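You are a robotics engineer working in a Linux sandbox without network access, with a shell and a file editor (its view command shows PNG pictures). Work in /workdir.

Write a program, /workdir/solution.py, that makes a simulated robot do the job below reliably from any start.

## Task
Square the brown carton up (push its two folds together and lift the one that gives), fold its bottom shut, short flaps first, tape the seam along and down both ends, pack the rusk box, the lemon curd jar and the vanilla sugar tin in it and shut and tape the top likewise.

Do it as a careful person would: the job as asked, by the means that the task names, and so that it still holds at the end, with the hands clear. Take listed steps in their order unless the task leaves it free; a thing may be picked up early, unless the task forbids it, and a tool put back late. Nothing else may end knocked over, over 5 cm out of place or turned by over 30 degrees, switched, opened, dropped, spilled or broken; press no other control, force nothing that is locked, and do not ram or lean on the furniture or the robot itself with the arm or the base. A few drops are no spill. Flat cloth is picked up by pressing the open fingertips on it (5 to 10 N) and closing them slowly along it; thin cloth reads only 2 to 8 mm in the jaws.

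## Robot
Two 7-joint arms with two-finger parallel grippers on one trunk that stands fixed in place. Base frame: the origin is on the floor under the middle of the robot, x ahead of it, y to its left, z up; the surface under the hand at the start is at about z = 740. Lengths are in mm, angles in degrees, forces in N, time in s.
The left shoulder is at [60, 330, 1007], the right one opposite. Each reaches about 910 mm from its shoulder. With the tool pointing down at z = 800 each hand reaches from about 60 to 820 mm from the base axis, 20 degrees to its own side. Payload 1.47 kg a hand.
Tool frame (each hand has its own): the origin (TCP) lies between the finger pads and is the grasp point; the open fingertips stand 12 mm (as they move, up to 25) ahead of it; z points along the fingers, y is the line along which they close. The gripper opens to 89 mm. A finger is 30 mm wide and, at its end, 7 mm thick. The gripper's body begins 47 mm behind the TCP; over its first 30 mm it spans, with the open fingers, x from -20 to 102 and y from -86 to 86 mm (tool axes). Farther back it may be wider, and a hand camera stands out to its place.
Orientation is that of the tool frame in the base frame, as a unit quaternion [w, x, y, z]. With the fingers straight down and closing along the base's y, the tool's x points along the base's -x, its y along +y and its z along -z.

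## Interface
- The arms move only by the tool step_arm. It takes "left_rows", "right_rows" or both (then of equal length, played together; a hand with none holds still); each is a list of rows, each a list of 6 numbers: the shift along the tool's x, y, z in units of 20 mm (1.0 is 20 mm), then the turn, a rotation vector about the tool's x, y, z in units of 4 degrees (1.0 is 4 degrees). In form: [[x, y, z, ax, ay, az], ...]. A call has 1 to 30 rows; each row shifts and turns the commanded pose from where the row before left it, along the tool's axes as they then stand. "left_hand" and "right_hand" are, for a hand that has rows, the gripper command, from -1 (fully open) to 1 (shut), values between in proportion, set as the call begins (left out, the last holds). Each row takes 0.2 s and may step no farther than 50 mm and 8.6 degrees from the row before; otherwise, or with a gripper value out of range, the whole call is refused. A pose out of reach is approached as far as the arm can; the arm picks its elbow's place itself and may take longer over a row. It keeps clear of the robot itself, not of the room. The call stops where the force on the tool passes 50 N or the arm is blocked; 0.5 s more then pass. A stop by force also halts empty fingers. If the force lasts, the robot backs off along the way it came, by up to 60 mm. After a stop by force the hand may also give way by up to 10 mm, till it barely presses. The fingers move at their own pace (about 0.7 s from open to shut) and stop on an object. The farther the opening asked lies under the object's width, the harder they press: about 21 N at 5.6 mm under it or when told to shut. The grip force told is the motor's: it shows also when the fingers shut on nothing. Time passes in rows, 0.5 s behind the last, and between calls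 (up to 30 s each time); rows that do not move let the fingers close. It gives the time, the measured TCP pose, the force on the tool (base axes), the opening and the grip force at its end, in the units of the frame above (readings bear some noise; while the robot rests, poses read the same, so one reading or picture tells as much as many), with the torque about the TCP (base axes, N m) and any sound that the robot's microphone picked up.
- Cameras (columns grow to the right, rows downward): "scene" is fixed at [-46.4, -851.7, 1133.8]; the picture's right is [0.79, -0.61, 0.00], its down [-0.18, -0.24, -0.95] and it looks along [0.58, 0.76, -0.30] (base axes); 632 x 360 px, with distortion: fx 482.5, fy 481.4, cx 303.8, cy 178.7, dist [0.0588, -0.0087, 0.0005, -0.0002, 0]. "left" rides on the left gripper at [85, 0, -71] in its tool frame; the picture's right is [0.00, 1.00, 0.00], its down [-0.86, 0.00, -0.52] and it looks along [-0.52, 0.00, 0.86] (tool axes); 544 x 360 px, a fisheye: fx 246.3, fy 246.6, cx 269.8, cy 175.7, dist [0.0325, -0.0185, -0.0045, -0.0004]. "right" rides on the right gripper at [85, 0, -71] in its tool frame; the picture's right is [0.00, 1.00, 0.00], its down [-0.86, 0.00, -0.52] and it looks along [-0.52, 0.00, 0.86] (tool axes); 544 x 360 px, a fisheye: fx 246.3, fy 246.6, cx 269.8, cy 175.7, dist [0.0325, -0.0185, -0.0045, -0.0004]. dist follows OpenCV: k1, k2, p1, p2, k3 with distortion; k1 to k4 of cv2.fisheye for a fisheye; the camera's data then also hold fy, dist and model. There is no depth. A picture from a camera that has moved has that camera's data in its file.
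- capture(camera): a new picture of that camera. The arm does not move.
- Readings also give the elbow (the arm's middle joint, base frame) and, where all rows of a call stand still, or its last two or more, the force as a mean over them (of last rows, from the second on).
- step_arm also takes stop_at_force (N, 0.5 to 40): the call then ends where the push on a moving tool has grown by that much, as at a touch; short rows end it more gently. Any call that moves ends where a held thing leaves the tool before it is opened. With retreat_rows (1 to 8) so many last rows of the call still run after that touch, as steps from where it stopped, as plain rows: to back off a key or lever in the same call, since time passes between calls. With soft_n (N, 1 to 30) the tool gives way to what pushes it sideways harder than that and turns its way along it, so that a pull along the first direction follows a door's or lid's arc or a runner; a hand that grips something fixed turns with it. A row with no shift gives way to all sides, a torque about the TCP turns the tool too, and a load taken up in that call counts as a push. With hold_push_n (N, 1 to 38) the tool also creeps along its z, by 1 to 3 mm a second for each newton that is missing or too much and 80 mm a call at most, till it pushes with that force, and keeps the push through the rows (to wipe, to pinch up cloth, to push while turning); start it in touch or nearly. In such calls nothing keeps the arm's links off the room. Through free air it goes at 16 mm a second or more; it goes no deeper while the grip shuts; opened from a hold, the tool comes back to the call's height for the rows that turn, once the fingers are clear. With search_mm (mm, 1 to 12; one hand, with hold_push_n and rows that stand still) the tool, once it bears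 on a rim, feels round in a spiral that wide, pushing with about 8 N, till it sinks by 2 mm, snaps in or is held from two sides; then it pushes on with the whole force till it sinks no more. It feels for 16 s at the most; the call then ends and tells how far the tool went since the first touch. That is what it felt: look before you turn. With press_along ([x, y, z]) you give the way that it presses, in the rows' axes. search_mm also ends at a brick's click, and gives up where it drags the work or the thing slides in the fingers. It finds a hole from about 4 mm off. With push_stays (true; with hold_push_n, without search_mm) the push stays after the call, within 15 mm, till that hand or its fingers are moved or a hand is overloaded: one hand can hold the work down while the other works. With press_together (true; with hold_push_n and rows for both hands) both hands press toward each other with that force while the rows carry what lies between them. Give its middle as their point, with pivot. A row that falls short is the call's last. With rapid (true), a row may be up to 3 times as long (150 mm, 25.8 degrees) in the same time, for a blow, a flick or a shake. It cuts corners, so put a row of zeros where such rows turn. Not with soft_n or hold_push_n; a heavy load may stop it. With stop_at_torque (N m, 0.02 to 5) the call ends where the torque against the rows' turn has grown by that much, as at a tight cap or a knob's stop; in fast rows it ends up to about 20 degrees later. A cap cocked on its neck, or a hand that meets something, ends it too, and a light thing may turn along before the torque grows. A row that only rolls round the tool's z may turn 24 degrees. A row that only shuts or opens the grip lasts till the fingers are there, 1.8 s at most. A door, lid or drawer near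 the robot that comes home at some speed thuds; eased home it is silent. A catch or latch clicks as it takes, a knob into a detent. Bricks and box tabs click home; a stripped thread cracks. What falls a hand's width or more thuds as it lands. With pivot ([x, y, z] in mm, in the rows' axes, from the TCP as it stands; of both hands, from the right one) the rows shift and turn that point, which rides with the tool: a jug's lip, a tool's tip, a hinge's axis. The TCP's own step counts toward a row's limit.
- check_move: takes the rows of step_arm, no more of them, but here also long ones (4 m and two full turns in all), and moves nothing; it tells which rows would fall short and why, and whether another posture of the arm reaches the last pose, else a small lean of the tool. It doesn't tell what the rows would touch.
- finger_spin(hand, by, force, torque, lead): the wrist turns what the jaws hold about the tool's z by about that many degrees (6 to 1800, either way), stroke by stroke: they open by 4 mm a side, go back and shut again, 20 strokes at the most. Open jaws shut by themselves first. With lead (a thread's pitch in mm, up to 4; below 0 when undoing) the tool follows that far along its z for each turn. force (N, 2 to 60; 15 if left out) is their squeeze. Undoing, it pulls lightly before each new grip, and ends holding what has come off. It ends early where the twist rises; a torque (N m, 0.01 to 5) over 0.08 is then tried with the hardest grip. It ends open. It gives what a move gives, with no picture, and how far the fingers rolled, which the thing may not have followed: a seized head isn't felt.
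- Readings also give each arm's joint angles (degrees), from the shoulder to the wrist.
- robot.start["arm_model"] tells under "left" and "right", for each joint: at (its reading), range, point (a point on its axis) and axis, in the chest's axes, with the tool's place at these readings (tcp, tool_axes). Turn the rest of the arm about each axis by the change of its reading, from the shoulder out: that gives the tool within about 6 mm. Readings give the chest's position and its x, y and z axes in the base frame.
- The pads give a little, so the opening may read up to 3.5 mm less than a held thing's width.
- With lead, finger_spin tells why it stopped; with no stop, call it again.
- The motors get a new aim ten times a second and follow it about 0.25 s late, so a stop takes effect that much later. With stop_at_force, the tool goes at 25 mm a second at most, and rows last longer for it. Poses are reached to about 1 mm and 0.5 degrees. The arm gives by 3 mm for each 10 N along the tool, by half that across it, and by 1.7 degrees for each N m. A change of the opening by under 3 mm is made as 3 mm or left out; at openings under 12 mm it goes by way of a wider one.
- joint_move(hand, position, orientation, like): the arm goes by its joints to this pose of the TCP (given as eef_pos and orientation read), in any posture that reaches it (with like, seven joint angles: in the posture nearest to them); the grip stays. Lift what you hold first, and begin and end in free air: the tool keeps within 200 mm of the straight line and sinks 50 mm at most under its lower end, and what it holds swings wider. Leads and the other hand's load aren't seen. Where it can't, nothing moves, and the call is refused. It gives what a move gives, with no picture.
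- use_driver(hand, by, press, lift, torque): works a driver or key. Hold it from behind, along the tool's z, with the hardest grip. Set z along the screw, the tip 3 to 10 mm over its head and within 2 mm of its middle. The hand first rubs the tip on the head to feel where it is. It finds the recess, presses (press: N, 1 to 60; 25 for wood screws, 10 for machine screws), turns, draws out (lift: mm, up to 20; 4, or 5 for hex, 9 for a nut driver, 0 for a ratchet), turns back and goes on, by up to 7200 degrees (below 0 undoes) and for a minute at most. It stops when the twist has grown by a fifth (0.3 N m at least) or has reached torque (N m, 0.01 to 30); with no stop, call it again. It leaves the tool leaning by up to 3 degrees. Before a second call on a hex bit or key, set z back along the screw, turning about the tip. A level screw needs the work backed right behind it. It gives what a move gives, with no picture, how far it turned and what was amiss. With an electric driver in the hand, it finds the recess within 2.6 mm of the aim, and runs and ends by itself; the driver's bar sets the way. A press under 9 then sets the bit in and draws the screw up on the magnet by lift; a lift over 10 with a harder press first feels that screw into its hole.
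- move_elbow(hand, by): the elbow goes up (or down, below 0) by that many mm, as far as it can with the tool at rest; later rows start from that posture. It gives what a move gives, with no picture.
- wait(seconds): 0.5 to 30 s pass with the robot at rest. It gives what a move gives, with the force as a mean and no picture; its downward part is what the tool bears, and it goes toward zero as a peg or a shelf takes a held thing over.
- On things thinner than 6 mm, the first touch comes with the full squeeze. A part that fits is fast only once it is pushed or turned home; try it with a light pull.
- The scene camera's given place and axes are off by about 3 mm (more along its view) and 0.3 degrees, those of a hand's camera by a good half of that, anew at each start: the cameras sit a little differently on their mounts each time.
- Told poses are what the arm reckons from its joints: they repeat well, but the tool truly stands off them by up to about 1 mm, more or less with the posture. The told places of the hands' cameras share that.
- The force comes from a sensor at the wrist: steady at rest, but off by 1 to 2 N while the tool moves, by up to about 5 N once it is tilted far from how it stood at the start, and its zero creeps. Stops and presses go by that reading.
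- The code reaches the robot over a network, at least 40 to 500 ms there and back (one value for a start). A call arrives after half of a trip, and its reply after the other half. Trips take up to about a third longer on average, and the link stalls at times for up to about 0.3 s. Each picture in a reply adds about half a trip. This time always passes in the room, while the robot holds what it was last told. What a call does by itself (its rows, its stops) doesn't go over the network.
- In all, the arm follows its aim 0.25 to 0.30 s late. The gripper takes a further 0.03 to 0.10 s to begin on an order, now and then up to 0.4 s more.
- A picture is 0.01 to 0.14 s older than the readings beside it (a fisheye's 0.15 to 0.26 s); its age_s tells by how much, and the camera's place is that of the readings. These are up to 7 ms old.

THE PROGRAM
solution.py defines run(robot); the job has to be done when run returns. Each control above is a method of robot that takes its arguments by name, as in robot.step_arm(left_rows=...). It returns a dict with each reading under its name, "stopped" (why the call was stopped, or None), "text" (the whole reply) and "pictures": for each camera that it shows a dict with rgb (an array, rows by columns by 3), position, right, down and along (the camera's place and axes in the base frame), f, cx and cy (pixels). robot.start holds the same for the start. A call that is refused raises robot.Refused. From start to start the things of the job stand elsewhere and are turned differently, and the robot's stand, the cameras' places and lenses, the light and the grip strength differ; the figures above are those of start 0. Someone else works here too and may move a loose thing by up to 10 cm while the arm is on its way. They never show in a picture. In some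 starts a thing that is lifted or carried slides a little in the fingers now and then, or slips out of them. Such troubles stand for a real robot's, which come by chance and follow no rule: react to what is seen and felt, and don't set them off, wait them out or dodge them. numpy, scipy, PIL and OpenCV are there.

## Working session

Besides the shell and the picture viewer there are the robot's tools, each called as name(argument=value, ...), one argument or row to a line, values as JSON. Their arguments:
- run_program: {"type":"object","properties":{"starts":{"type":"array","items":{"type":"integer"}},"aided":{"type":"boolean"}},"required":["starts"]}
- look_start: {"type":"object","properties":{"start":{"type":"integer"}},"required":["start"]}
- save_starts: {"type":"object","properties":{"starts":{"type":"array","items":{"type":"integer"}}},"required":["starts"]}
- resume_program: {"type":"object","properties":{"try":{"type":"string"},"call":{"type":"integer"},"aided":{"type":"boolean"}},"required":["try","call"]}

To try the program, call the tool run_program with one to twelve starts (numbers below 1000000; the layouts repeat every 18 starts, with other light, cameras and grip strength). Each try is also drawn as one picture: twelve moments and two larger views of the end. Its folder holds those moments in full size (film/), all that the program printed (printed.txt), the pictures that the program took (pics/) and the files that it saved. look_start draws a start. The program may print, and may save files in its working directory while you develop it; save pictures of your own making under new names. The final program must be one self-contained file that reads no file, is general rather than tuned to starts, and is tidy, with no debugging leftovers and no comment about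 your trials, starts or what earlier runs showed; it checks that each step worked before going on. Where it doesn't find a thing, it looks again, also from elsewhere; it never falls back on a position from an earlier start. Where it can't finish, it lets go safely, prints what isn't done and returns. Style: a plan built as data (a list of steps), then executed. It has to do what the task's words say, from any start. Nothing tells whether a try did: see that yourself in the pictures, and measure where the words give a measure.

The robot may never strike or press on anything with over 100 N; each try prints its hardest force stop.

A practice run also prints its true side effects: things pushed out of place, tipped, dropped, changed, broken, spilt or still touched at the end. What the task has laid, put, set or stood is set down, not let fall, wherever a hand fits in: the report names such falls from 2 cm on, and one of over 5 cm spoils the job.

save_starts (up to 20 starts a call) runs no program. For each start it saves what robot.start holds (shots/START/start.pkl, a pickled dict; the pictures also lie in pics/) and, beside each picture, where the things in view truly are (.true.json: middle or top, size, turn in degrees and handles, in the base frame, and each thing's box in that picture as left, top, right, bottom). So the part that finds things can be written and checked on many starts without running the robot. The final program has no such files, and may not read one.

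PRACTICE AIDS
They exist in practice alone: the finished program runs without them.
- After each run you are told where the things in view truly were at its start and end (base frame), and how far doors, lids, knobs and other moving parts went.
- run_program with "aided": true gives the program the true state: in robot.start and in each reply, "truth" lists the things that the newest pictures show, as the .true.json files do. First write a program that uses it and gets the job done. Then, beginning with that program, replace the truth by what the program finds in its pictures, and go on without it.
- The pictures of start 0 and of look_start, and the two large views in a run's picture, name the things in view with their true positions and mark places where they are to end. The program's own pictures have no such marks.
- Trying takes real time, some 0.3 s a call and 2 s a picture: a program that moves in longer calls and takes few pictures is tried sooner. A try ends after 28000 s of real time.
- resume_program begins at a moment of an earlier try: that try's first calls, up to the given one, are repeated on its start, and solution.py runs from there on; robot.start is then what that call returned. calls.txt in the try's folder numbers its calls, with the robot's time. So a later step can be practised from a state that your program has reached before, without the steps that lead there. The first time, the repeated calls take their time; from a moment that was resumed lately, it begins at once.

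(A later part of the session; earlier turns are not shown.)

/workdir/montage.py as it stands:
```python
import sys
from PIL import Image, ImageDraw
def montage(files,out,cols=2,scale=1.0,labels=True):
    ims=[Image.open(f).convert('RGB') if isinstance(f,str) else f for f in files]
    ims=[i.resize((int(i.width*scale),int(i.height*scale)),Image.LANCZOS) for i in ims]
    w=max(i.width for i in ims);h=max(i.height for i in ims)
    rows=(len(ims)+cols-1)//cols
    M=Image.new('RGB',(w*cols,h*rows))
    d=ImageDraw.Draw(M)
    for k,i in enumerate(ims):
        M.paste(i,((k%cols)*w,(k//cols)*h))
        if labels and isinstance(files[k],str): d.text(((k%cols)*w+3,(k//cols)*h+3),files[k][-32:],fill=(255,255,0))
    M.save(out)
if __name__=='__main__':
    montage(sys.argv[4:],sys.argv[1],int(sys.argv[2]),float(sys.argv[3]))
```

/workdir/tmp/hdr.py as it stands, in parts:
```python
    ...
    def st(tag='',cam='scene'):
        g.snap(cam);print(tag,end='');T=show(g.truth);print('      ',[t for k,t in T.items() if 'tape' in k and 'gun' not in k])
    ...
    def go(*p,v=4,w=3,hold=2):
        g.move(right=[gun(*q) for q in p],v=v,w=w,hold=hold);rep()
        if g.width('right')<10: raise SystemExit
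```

resume_program(
  try="029_start3",
  call=118,
  aided=true,
)

```text
start 3: the program ran to its end; ended at 250 s after 19 calls; force stops 0; side effects: carton back bottom is still touched; carton front bottom is still touched; tape gun is still touched; picture: runs/030_start3/film.png
truly, at the start (base frame, mm): brown carton middle [421.0, -54.0, 742.0], turned -94.0 degrees; rusk box middle [457.0, 310.0, 770.0], turned -50.0 degrees; brown carton inside top [376.0, -51.0, 818.0], turned -94.0 degrees; lemon curd jar middle [379.0, 264.0, 772.0], turned -53.0 degrees; vanilla sugar tin middle [319.0, 193.0, 770.0], turned -53.0 degrees; brown carton back wall middle [411.0, -204.0, 751.0], turned to 178.0 degrees (shut 90.0, open 0.0); brown carton back top flap middle [499.0, -209.0, 751.0], turned to 0.0 degrees (shut 90.0, open 0.0); brown carton front top flap middle [509.0, -60.0, 742.0], turned to 0.0 degrees (shut 90.0, open 0.0); brown carton left wall middle [423.0, -19.0, 748.0], turned to 2.0 degrees (shut 90.0, open 0.0); brown carton left top flap middle [508.0, -25.0, 748.0], turned to 0.0 degrees (shut 90.0, open 0.0); brown carton back bottom flap middle [322.0, -198.0, 751.0], turned to 0.0 degrees (shut 90.0, open 0.0); gift board middle [385.0, 256.0, 745.0], turned -53.0 degrees; brown carton front bottom flap middle [332.0, -48.0, 742.0], turned to 0.0 degrees (shut 90.0, open 0.0); brown carton left bottom flap middle [338.0, -13.0, 748.0], turned to 0.0 degrees (shut 90.0, open 0.0); red tape gun middle [416.0, -454.0, 769.0], turned 15.0 degrees; carton leaflet middle [736.0, 146.0, 873.0], turned -97.0 degrees
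truly, at the end (base frame, mm): brown carton middle [375.0, -163.0, 866.0], turned -53.0 degrees; rusk box middle [457.0, 310.0, 770.0], turned -50.0 degrees; brown carton inside top [436.0, -117.0, 911.0], turned -53.0 degrees; lemon curd jar middle [379.0, 264.0, 772.0], turned -53.0 degrees; vanilla sugar tin middle [319.0, 193.0, 770.0], turned -53.0 degrees; brown carton left bottom flap middle [392.0, -61.0, 908.0], turned to 97.7 degrees (shut 90.0, open 0.0); red tape gun middle [462.0, -155.0, 1079.0], turned -55.0 degrees; brown carton left wall middle [371.0, -30.0, 866.0], turned to 87.4 degrees (shut 90.0, open 0.0); brown carton front bottom flap middle [405.0, -140.0, 917.0], turned to 90.5 degrees (shut 90.0, open 0.0); brown carton back bottom flap middle [471.0, -99.0, 917.0], turned to 90.5 degrees (shut 90.0, open 0.0); brown carton back wall middle [501.0, -76.0, 866.0], turned to 92.6 degrees (shut 90.0, open 0.0); brown carton right bottom flap middle [484.0, -178.0, 907.0], turned to 98.8 degrees (shut 90.0, open 0.0); brown carton left top flap middle [371.0, -30.0, 782.0], turned to 0.0 degrees (shut 90.0, open 0.0); brown carton front top flap middle [375.0, -163.0, 778.0], turned to 0.4 degrees (shut 90.0, open 0.0); brown carton right wall middle [506.0, -209.0, 866.0], turned to 87.4 degrees (shut 90.0, open 0.0); gift board middle [385.0, 256.0, 745.0], turned -53.0 degrees
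truly, parts that move: brown carton back wall turns from 90 (shut) to 0 (open) degrees: 178 at the start, 92.6 to 178 on the way, 92.6 at the end; brown carton back top flap turns from 90 (shut) to 0 (open) degrees: 0 at the start, 0 to 0.7 on the way, 0.7 at the end; brown carton front top flap turns from 90 (shut) to 0 (open) degrees: 0 at the start, 0 to 0.5 on the way, 0.4 at the end; brown carton left wall turns from 90 (shut) to 0 (open) degrees: 2 at the start, 2 to 87.4 on the way, 87.4 at the end; brown carton left top flap turns from 90 (shut) to 0 (open) degrees: 0 at the start, 0 to 0 on the way, 0 at the end; brown carton back bottom flap turns from 90 (shut) to 0 (open) degrees: 0 at the start, 0 to 90.5 on the way, 90.5 at the end; brown carton front bottom flap turns from 90 (shut) to 0 (open) degrees: 0 at the start, 0 to 90.5 on the way, 90.5 at the end; brown carton left bottom flap turns from 90 (shut) to 0 (open) degrees: 0 at the start, 0 to 97.7 on the way, 97.7 at the end
#119 s=-134.2 v=-0.5 h=-49.8 Fs=0.2 Fv=-0.1 Fz=0.3 Tv=-0.00 w=22.0 left=[-0.5 -0.  10.2]  
   TRUE ([375.0, -163.0, 866.0], -53.0, 90) bBf=90 btf=1 bw=93 fBf=90 ftf=0 lBf=98 ltf=0 lw=87 rBf=99 rw=87
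       []
#121 s=-126.0 v=-0.4 h=-49.6 Fs=-1.7 Fv=-0.6 Fz=0.3 Tv=-0.30 w=22.0 left=[0.1 0.1 9.9]  
#122 s=-124.4 v=0.0 h=-49.4 Fs=-3.1 Fv=-0.3 Fz=0.3 Tv=-0.56 w=22.0 left=[-0.7  0.1 10.2]  
#123 s=-123.9 v=-0.6 h=-49.2 Fs=-4.4 Fv=0.1 Fz=0.2 Tv=-0.91 w=22.0 left=[-1.9 -0.8 11.4]  
   TRUE ([375.0, -163.0, 866.0], -53.0, 90) bBf=90 btf=1 bw=93 fBf=90 ftf=0 lBf=98 ltf=0 lw=87 rBf=99 rw=87
       []
#125 s=-123.4 v=-1.2 h=-40.0 Fs=-4.4 Fv=-0.5 Fz=-0.3 Tv=-0.82 w=22.0 left=[-2.1 -0.6 11.3]  
#126 s=-123.7 v=-1.2 h=-22.2 Fs=-4.3 Fv=-0.4 Fz=-0.3 Tv=-0.87 w=22.0 left=[-2.5 -0.7 11.6]  
#127 s=-123.8 v=-1.5 h=-3.9 Fs=-4.3 Fv=-0.4 Fz=0.4 Tv=-0.85 w=22.4 left=[-2.  -0.6 11.3]  
   TRUE ([375.0, -163.0, 866.0], -53.0, 90) bBf=90 btf=1 bw=93 fBf=90 ftf=0 lBf=98 ltf=0 lw=87 rBf=99 rw=87
       []
#129 s=-115.6 v=0.0 h=8.2 Fs=-4.0 Fv=-0.2 Fz=3.2 Tv=-0.66 w=22.4 left=[-2.  -0.6 11.3]  
#130 s=-98.9 v=0.6 h=11.6 Fs=-1.0 Fv=0.3 Fz=7.7 Tv=-0.24 w=22.0 left=[-1.6 -0.6 11.1]  
#131 s=-79.2 v=0.5 h=11.3 Fs=-0.8 Fv=0.4 Fz=8.4 Tv=-0.22 w=22.0 left=[-1.5 -0.5 11.2]  
   TRUE ([375.0, -163.0, 866.0], -53.0, 90) bBf=90 btf=1 bw=93 fBf=90 ftf=0 lBf=98 ltf=0 lw=87 rBf=99 rw=87
       []
#133 s=-48.1 v=0.8 h=11.2 Fs=-1.1 Fv=0.2 Fz=8.0 Tv=-0.19 w=22.0 left=[-1.6 -0.6 11.1]  
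#134 s=-19.1 v=0.7 h=11.3 Fs=-0.7 Fv=-1.0 Fz=8.0 Tv=-0.23 w=22.0 left=[-1.4 -0.4 11.1]  
   TRUE ([375.0, -163.0, 866.0], -53.0, 90) bBf=90 btf=1 bw=93 fBf=90 ftf=0 lBf=98 ltf=0 lw=87 rBf=99 rw=87
       []
   TRUE ([375.0, -163.0, 866.0], -53.0, 90) bBf=90 btf=1 bw=93 fBf=90 ftf=0 lBf=98 ltf=0 lw=87 rBf=99 rw=87
       []
   TRUE ([375.0, -163.0, 866.0], -53.0, 90) bBf=90 bw=93 fBf=90 ftf=0 lBf=98 ltf=0 lw=87 rBf=99 rw=87
       []
```

```bash
cd /workdir && ls runs | tail -5 && ls runs/030_start3 runs/030_start3/pics && cat runs/030_start3/printed.txt | tail -60
```

```text
026_start3
027_start3
028_start3
029_start3
030_start3
runs/030_start3:
aims.pkl
calls.txt
film
film.png
pics
printed.txt
solution.py

runs/030_start3/pics:
156_right.json
156_right.png
160_right.json
160_right.png
165_scene.json
165_scene.png
169_scene.json
169_scene.png
172_scene.json
172_scene.png
173_right.json
173_right.png
174_left.json
174_left.png
#119 s=-134.2 v=-0.5 h=-49.8 Fs=0.2 Fv=-0.1 Fz=0.3 Tv=-0.00 w=22.0 left=[-0.5 -0.  10.2]  
   TRUE ([375.0, -163.0, 866.0], -53.0, 90) bBf=90 btf=1 bw=93 fBf=90 ftf=0 lBf=98 ltf=0 lw=87 rBf=99 rw=87
       []
#121 s=-126.0 v=-0.4 h=-49.6 Fs=-1.7 Fv=-0.6 Fz=0.3 Tv=-0.30 w=22.0 left=[0.1 0.1 9.9]  
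#122 s=-124.4 v=0.0 h=-49.4 Fs=-3.1 Fv=-0.3 Fz=0.3 Tv=-0.56 w=22.0 left=[-0.7  0.1 10.2]  
#123 s=-123.9 v=-0.6 h=-49.2 Fs=-4.4 Fv=0.1 Fz=0.2 Tv=-0.91 w=22.0 left=[-1.9 -0.8 11.4]  
   TRUE ([375.0, -163.0, 866.0], -53.0, 90) bBf=90 btf=1 bw=93 fBf=90 ftf=0 lBf=98 ltf=0 lw=87 rBf=99 rw=87
       []
#125 s=-123.4 v=-1.2 h=-40.0 Fs=-4.4 Fv=-0.5 Fz=-0.3 Tv=-0.82 w=22.0 left=[-2.1 -0.6 11.3]  
#126 s=-123.7 v=-1.2 h=-22.2 Fs=-4.3 Fv=-0.4 Fz=-0.3 Tv=-0.87 w=22.0 left=[-2.5 -0.7 11.6]  
#127 s=-123.8 v=-1.5 h=-3.9 Fs=-4.3 Fv=-0.4 Fz=0.4 Tv=-0.85 w=22.4 left=[-2.  -0.6 11.3]  
   TRUE ([375.0, -163.0, 866.0], -53.0, 90) bBf=90 btf=1 bw=93 fBf=90 ftf=0 lBf=98 ltf=0 lw=87 rBf=99 rw=87
       []
#129 s=-115.6 v=0.0 h=8.2 Fs=-4.0 Fv=-0.2 Fz=3.2 Tv=-0.66 w=22.4 left=[-2.  -0.6 11.3]  
#130 s=-98.9 v=0.6 h=11.6 Fs=-1.0 Fv=0.3 Fz=7.7 Tv=-0.24 w=22.0 left=[-1.6 -0.6 11.1]  
#131 s=-79.2 v=0.5 h=11.3 Fs=-0.8 Fv=0.4 Fz=8.4 Tv=-0.22 w=22.0 left=[-1.5 -0.5 11.2]  
   TRUE ([375.0, -163.0, 866.0], -53.0, 90) bBf=90 btf=1 bw=93 fBf=90 ftf=0 lBf=98 ltf=0 lw=87 rBf=99 rw=87
       []
#133 s=-48.1 v=0.8 h=11.2 Fs=-1.1 Fv=0.2 Fz=8.0 Tv=-0.19 w=22.0 left=[-1.6 -0.6 11.1]  
#134 s=-19.1 v=0.7 h=11.3 Fs=-0.7 Fv=-1.0 Fz=8.0 Tv=-0.23 w=22.0 left=[-1.4 -0.4 11.1]  
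   TRUE ([375.0, -163.0, 866.0], -53.0, 90) bBf=90 btf=1 bw=93 fBf=90 ftf=0 lBf=98 ltf=0 lw=87 rBf=99 rw=87
       []
   TRUE ([375.0, -163.0, 866.0], -53.0, 90) bBf=90 btf=1 bw=93 fBf=90 ftf=0 lBf=98 ltf=0 lw=87 rBf=99 rw=87
       []
   TRUE ([375.0, -163.0, 866.0], -53.0, 90) bBf=90 bw=93 fBf=90 ftf=0 lBf=98 ltf=0 lw=87 rBf=99 rw=87
       []
```

```bash
cd /workdir && cat core.py devrig.py tmp/hdr.py && cat solution.py
```

```text
import re
import numpy as np
from scipy.spatial.transform import Rotation as Rot
HANDS=('left','right')
X,Y,Z=np.eye(3)
def unit(v):
    v=np.asarray(v,float);return v/np.linalg.norm(v)
def pose(p,z=-Z,x=-X):
    z=unit(z);x=np.asarray(x,float);x=unit(x-z*(x@z))
    T=np.eye(4);T[:3,:3]=np.column_stack([x,np.cross(z,x),z]);T[:3,3]=p;return T
def shift(*d):
    T=np.eye(4);T[:3,3]=d if len(d)==3 else d[0];return T
def turn(axis,deg,about=(0,0,0)):
    T=np.eye(4);T[:3,:3]=Rot.from_rotvec(unit(axis)*np.radians(deg)).as_matrix()
    T[:3,3]=about-T[:3,:3]@about;return T
def at(T,*p):
    p=np.asarray(p if len(p)==3 else p[0],float);return p@T[:3,:3].T+T[:3,3]
inv=np.linalg.inv
def gap(A,B):
    return np.linalg.norm(B[:3,3]-A[:3,3]),np.degrees(Rot.from_matrix(A[:3,:3].T@B[:3,:3]).magnitude())
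def between(A,B,s):
    T=np.eye(4);T[:3,3]=A[:3,3]+s*(B[:3,3]-A[:3,3])
    T[:3,:3]=A[:3,:3]@Rot.from_rotvec(s*Rot.from_matrix(A[:3,:3].T@B[:3,:3]).as_rotvec()).as_matrix();return T
def tip_len(w):
    return float(np.interp(w,[0,20,45,67,80,89],[24.6,25,23.7,20,16,12.4]))
class Rig:
    def __init__(s,robot):
        s.robot=robot;s.r=robot.start;s.verbose=True;s.n=0
        s.aim={h:s.tool(h) for h in HANDS}
    def tool(s,h):
        w,x,y,z=s.r[h+'_orientation'];T=shift(s.r[h+'_eef_pos']);T[:3,:3]=Rot.from_quat([x,y,z,w]).as_matrix();return T
    def force(s,h): return np.array(s.r[h+'_force'])
    def torque(s,h): return np.array(s.r[h+'_ft_torque'])
    def width(s,h): return s.r[h+'_width']
    def joints(s,h): return np.array(s.r[h+'_joint angles'])
    def rep(s,hs,tag=''):
        r=s.r
        print(f"#{s.n} t{r['clock']} {tag}",*[f"{h[0]}:{r[h+'_eef_pos']} F{r[h+'_force']} w{r[h+'_width']}" for h in hs],(r['stopped'] or '')[:70],r.get('sound') or '')
    def play(s,paths,grips={},tag='',**opts):
        n=len(next(iter(paths.values())));i=0
        while i<n:
            args=dict(opts)
            for h,path in paths.items():
                A=s.aim[h];rows=[]
                for B in path[i:i+30]:
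                    D=inv(A)@B;A=B
                    rows.append([*map(float,D[:3,3]/20),*map(float,Rot.from_matrix(D[:3,:3]).as_rotvec(degrees=True)/4)])
                args[h+'_rows']=rows;s.aim[h]=A
                if h in grips: args[h+'_hand']=float(np.clip(1-grips[h]/44.4,-1,1))
            s.r=s.robot.step_arm(**args);s.n+=1;why=s.r['stopped']
            if s.verbose or why: s.rep(paths,tag)
            short=False
            for h in paths:
                d,a=gap(s.aim[h],s.tool(h))
                if why or 'hold_push_n' in opts or 'soft_n' in opts: s.aim[h]=s.tool(h)
                elif d>4+0.8*np.linalg.norm(s.force(h)) or a>2.5+3*np.linalg.norm(s.torque(h)):
                    print('   SHORT',h,round(d,1),round(a,1),s.joints(h));s.aim[h]=s.tool(h);short=True
            if why and 'left the tool' in why:
                m=re.search(r'row (\d+)',why);j=i+(int(m.group(1)) if m else min(30,n-i))
                near=lambda k:sum(d+3*a for d,a in (gap(s.aim[h],paths[h][k]) for h in paths))
                i=min(range(max(i,j-4),min(j+1,n)),key=near);continue
            if why or short: return False
            i+=30
        return True
    def move(s,left=None,right=None,v=35,w=7,lg=None,rg=None,hold=0,**opts):
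        ways={h:[s.aim[h]]+(list(p) if isinstance(p,list) else [p]) for h,p in zip(HANDS,(left,right)) if p is not None}
        legs=max(map(len,ways.values()))
        for way in ways.values(): way+=[way[-1]]*(legs-len(way))
        cost=[max(max(d/v,a/w) for d,a in (gap(way[k],way[k+1]) for way in ways.values())) for k in range(legs-1)]
        paths={h:[] for h in ways}
        for k,c in enumerate(cost):
            n=max(1,int(np.ceil(c-1e-6)))
            for h,way in ways.items(): paths[h]+=[between(way[k],way[k+1],(i+1)/n) for i in range(n)]
        for h in paths: paths[h]+=[paths[h][-1]]*hold
        return s.play(paths,{h:g for h,g in zip(HANDS,(lg,rg)) if g is not None},**opts)
    def grip(s,lg=None,rg=None):
        return s.move(left=s.aim['left'] if lg is not None else None,right=s.aim['right'] if rg is not None else None,lg=lg,rg=rg,tag='grip')
    def jump(s,h,T,like=None):
        x,y,z,w=Rot.from_matrix(T[:3,:3]).as_quat()
        a=dict(hand=h,position=[float(v) for v in T[:3,3]],orientation=[float(v) for v in (w,x,y,z)])
        if like is not None: a['like']=[float(v) for v in like]
        s.r=s.robot.joint_move(**a);s.n+=1;s.aim[h]=T.copy()
        if s.verbose: s.rep([h],'jump');print('    ',s.joints(h))
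    def snap(s,cam):
        r=s.robot.capture(camera=cam);s.n+=1
        s.truth=r.get('truth')
        return r['pictures'][cam]
def truth(t):
    if isinstance(t,dict): t=t.get('things',t)
    return {x['name'].replace('brown carton ',''):x for x in t}
def show(t):
    T=truth(t)
    c=T.get('brown carton')
    print('   TRUE',(c['centre'],c['yaw'],c['tilt']) if c else '',' '.join(f"{''.join(w[0] for w in k.split()) if 'bottom' not in k else k[0]+'Bf'}={x['now']:.0f}" for k,x in sorted(T.items()) if 'now' in x))
    return T
def swing(g,h,T,side=None,**k):
    """go to T with the tool down-ish, turning about the vertical the way that suits joint 7"""
    A=g.aim[h];sg=1 if h=='left' else -1
    def ang(M):
        x=M[:3,0]+M[:3,2]*0;a=np.degrees(np.arctan2(x[1],x[0]))*sg
        return (a+200)%360-200
    a0,a1=ang(A),ang(T);n=int(abs(a1-a0)//80)+1
    B=T@turn(Z,sg*(a1-a0))
    return [between(A,B,(i+1)/n)@turn(Z,-sg*(a1-a0)*(i+1)/n) for i in range(n)]
import pickle,os
from core import *
class Dev(Rig):
    def __init__(s,robot,resume=None):
        s.log={}
        Rig.__init__(s,robot);s.start=robot.start;s.mem={}
        if resume:
            d=pickle.load(open(f'/workdir/runs/{resume[0]}/aims.pkl','rb'))
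            s.start=d['start'];s.n=resume[1];s.log={k:v for k,v in d['log'].items() if k<=s.n}
            s.aim,s.mem=pickle.loads(s.log[s.n])
    def keep(s):
        s.log[s.n]=pickle.dumps((s.aim,s.mem))
        pickle.dump({'start':{k:v for k,v in s.start.items() if k!='pictures'},'log':s.log},open('aims.pkl','wb'))
    def play(s,*a,**k):
        r=Rig.play(s,*a,**k);s.keep();return r
    def jump(s,*a,**k):
        Rig.jump(s,*a,**k);s.keep()
    def wait(s,t):
        s.r=s.robot.wait(seconds=t);s.n+=1;s.keep()
import sys,time; sys.path.insert(0,'/workdir')
from devrig import *
def run(robot):
    g=Dev(robot,RESUME);F=g.mem['F'];H=g.mem['H']
    def st(tag='',cam='scene'):
        g.snap(cam);print(tag,end='');T=show(g.truth);print('      ',[t for k,t in T.items() if 'tape' in k and 'gun' not in k])
    def gun(s,h,phi):
        a=np.radians(phi);x=-(Z*np.cos(a)-X*np.sin(a))
        return F@pose([-s,0,h],-Y,x)@H
    def hold(uu,h,w=60,vv=0,lean=35):
        b=np.radians(lean);T=pose([0,0,0],[np.sin(b),0,-np.cos(b)],-X)
        T[:3,3]=np.array([uu,vv,h])-T[:3,:3]@[15,0,tip_len(w)]
        return F@T
    def rep():
        G=inv(F)@g.tool('right')@inv(H);f=F[:3,:3].T@(g.force('right')-f0);l=F[:3,:3].T@g.force('left')
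        print(f"#{g.n} s={-G[0,3]:.1f} v={G[1,3]:.1f} h={G[2,3]:.1f} Fs={-f[0]:.1f} Fv={f[1]:.1f} Fz={f[2]:.1f} Tv={(F[:3,1]@(g.torque('right')-t0)):.2f} w={g.width('right')} left={l.round(1)}",g.r['stopped'] or '',g.r['text'][g.r['text'].find('sound'):][:80] if 'sound' in g.r['text'] else '')
    f0=g.force('right');t0=g.torque('right');g.verbose=False
    def go(*p,v=4,w=3,hold=2):
        g.move(right=[gun(*q) for q in p],v=v,w=w,hold=hold);rep()
        if g.width('right')<10: raise SystemExit
import sys,time; sys.path.insert(0,'/workdir')
from devrig import *
def run(robot):
    g=Dev(robot,('029_start3',118));F=g.mem['F'];H=g.mem['H']
    def st(tag='',cam='scene'):
        g.snap(cam);print(tag,end='');T=show(g.truth);print('      ',[t for k,t in T.items() if 'tape' in k and 'gun' not in k])
    def gun(s,h,phi):
        a=np.radians(phi);x=-(Z*np.cos(a)-X*np.sin(a))
        return F@pose([-s,0,h],-Y,x)@H
    def hold(uu,h,w=60,vv=0,lean=35):
        b=np.radians(lean);T=pose([0,0,0],[np.sin(b),0,-np.cos(b)],-X)
        T[:3,3]=np.array([uu,vv,h])-T[:3,:3]@[15,0,tip_len(w)]
        return F@T
    def rep():
        G=inv(F)@g.tool('right')@inv(H);f=F[:3,:3].T@(g.force('right')-f0);l=F[:3,:3].T@g.force('left')
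        print(f"#{g.n} s={-G[0,3]:.1f} v={G[1,3]:.1f} h={G[2,3]:.1f} Fs={-f[0]:.1f} Fv={f[1]:.1f} Fz={f[2]:.1f} Tv={(F[:3,1]@(g.torque('right')-t0)):.2f} w={g.width('right')} left={l.round(1)}",g.r['stopped'] or '',g.r['text'][g.r['text'].find('sound'):][:80] if 'sound' in g.r['text'] else '')
    f0=g.force('right');t0=g.torque('right');g.verbose=False
    def go(*p,v=4,w=3,hold=2):
        g.move(right=[gun(*q) for q in p],v=v,w=w,hold=hold);rep()
        if g.width('right')<10: raise SystemExit
    go((-135,-48,10),v=15);st(cam='right')
    go((-126,-48,10))
    go((-122,-48,10))
    go((-119,-48,10));st(cam='right')
    go((-119,-38,10))
    go((-119,-20,10))
    go((-119,-2,10));st()
    go((-117,4,10),(-113,7,10))
    go((-100,7,10))
    go((-80,7,10));st()
    go((-50,7,10))
    go((-20,7,10));st();st(cam='right');st(cam='left')
```

```bash
cd /workdir && python montage.py tmp/m.png 2 1.5 runs/030_start3/pics/{165_scene,172_scene,173_right,174_left}.png && ls runs/030_start3/film
```

```text
00_177s.png
01_187s.png
02_198s.png
03_198s.png
04_209s.png
05_221s.png
06_233s.png
07_237s.png
08_244s.png
09_244s.png
10_249s.png
11_250s.png
```

View /workdir/tmp/m.png

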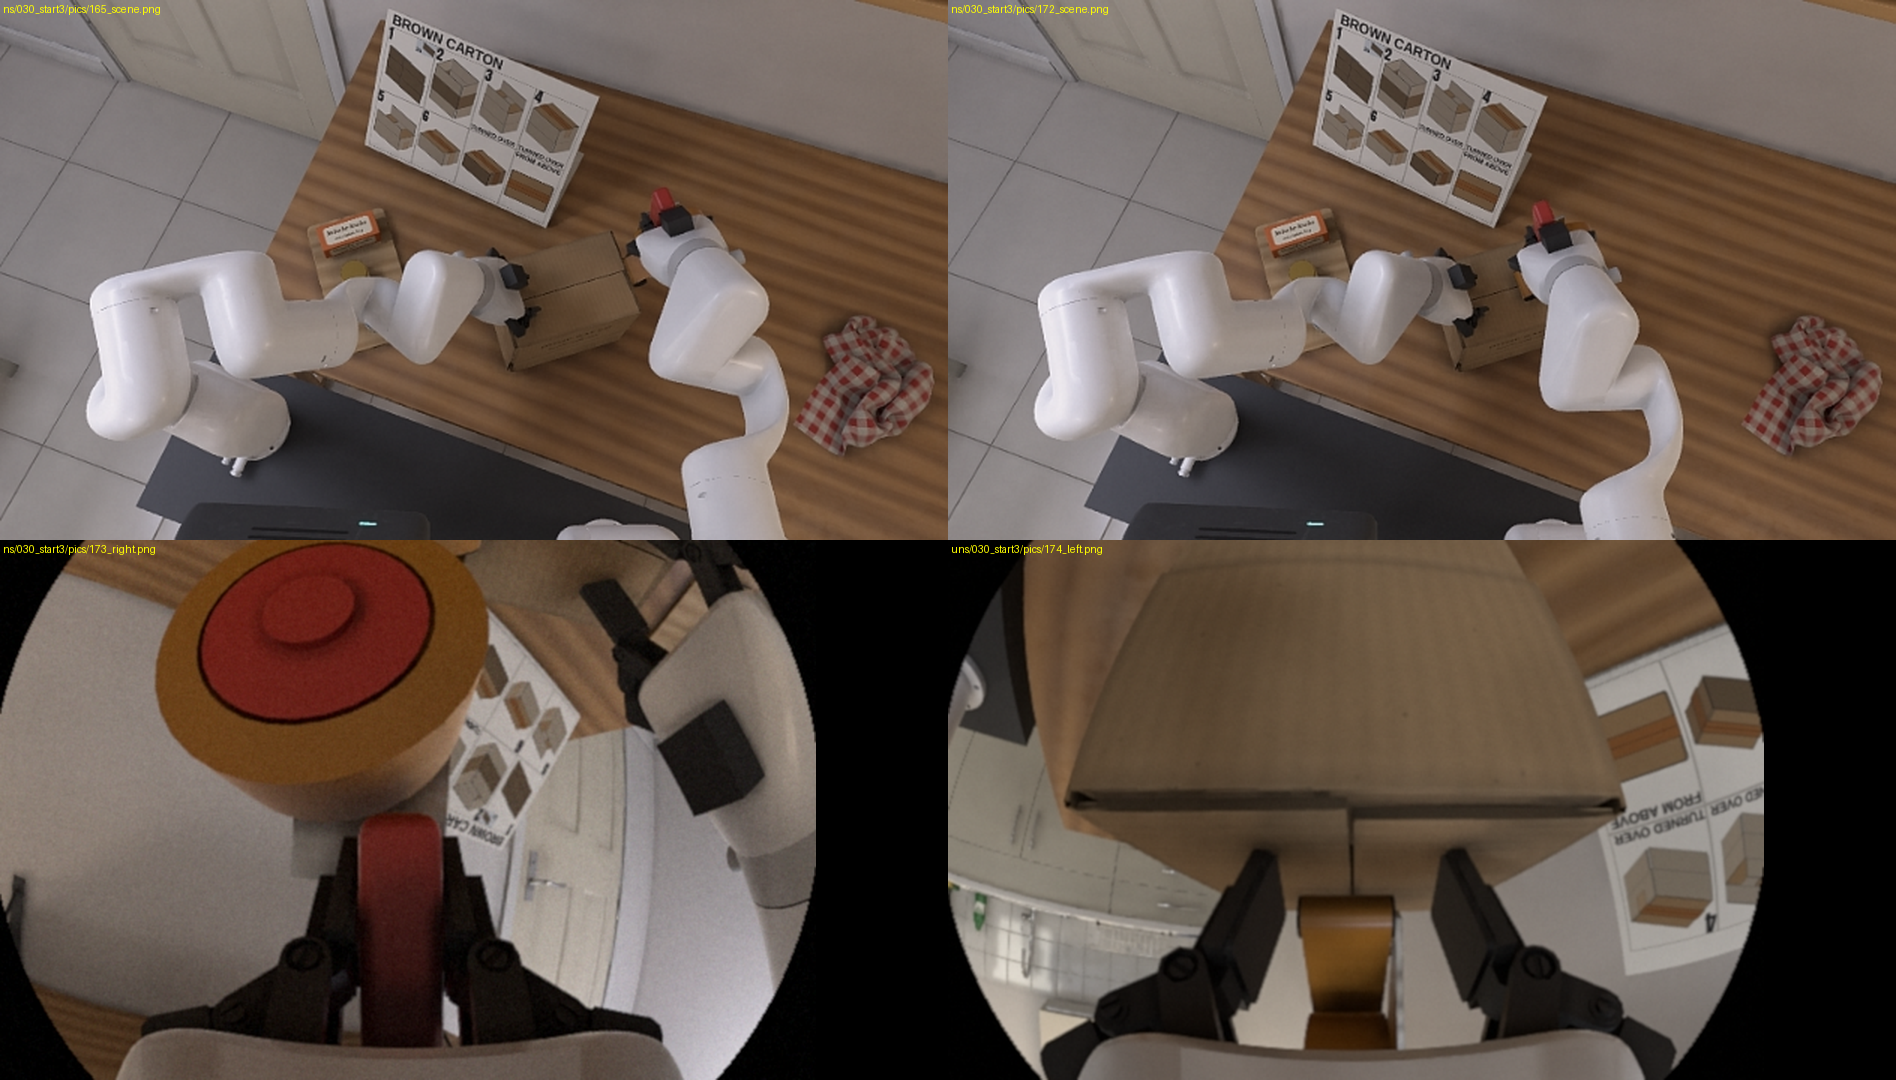

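View /workdir/runs/030_start3/film.png

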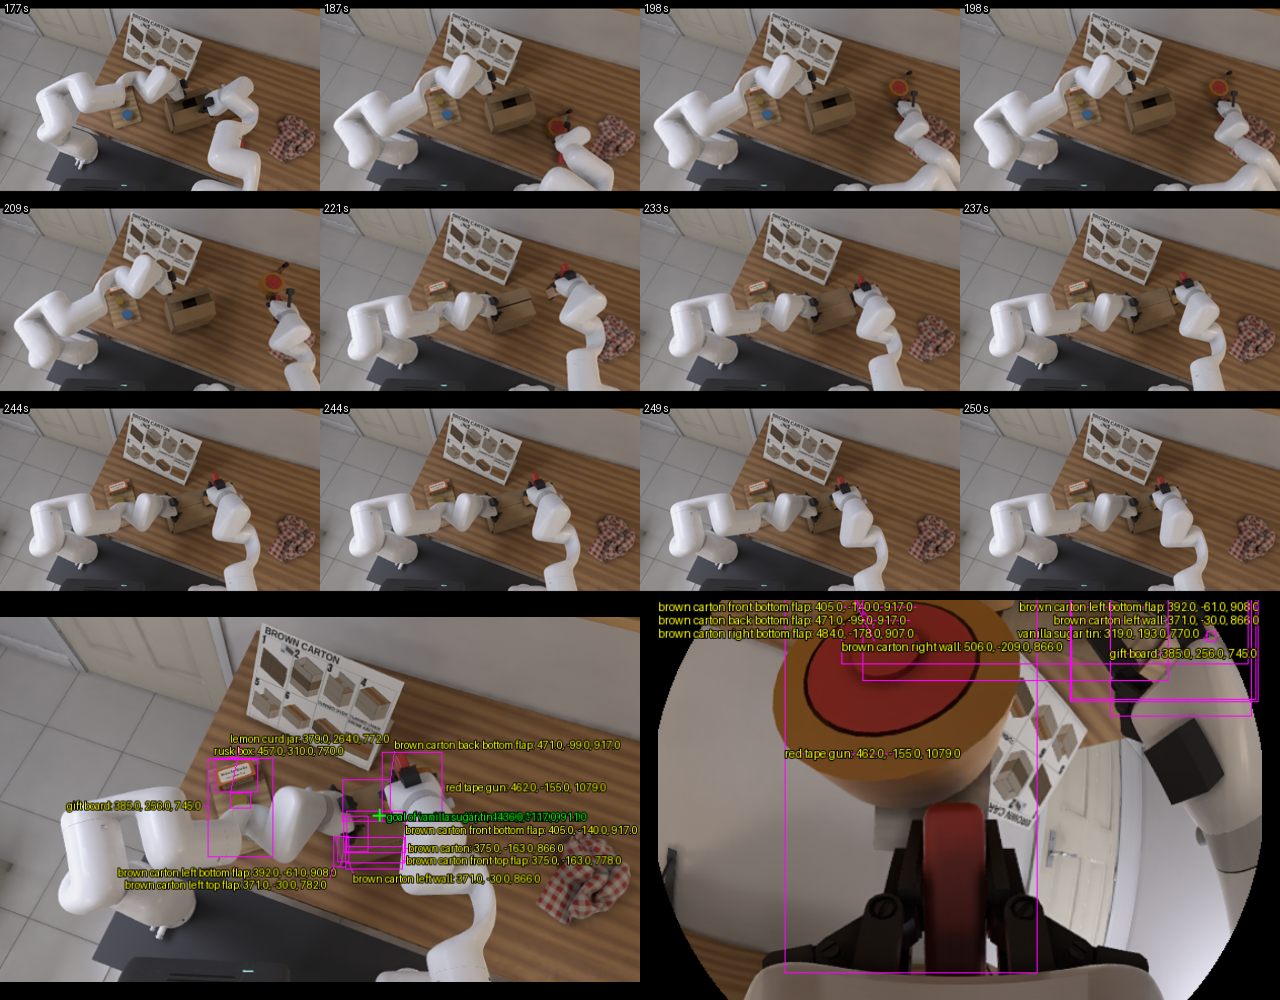

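```bash
cd /workdir && sed "s/RESUME/('030_start3',134)/" tmp/hdr.py > solution.py && cat >> solution.py <<'E'
    f0=np.zeros(3)
    go((10,7,10))
    go((10,7,40));st()
    go((10,20,40));st()
    go((10,40,40));st()
    go((10,80,40));st();st(cam='left')
E
```

```text
(no output)
```

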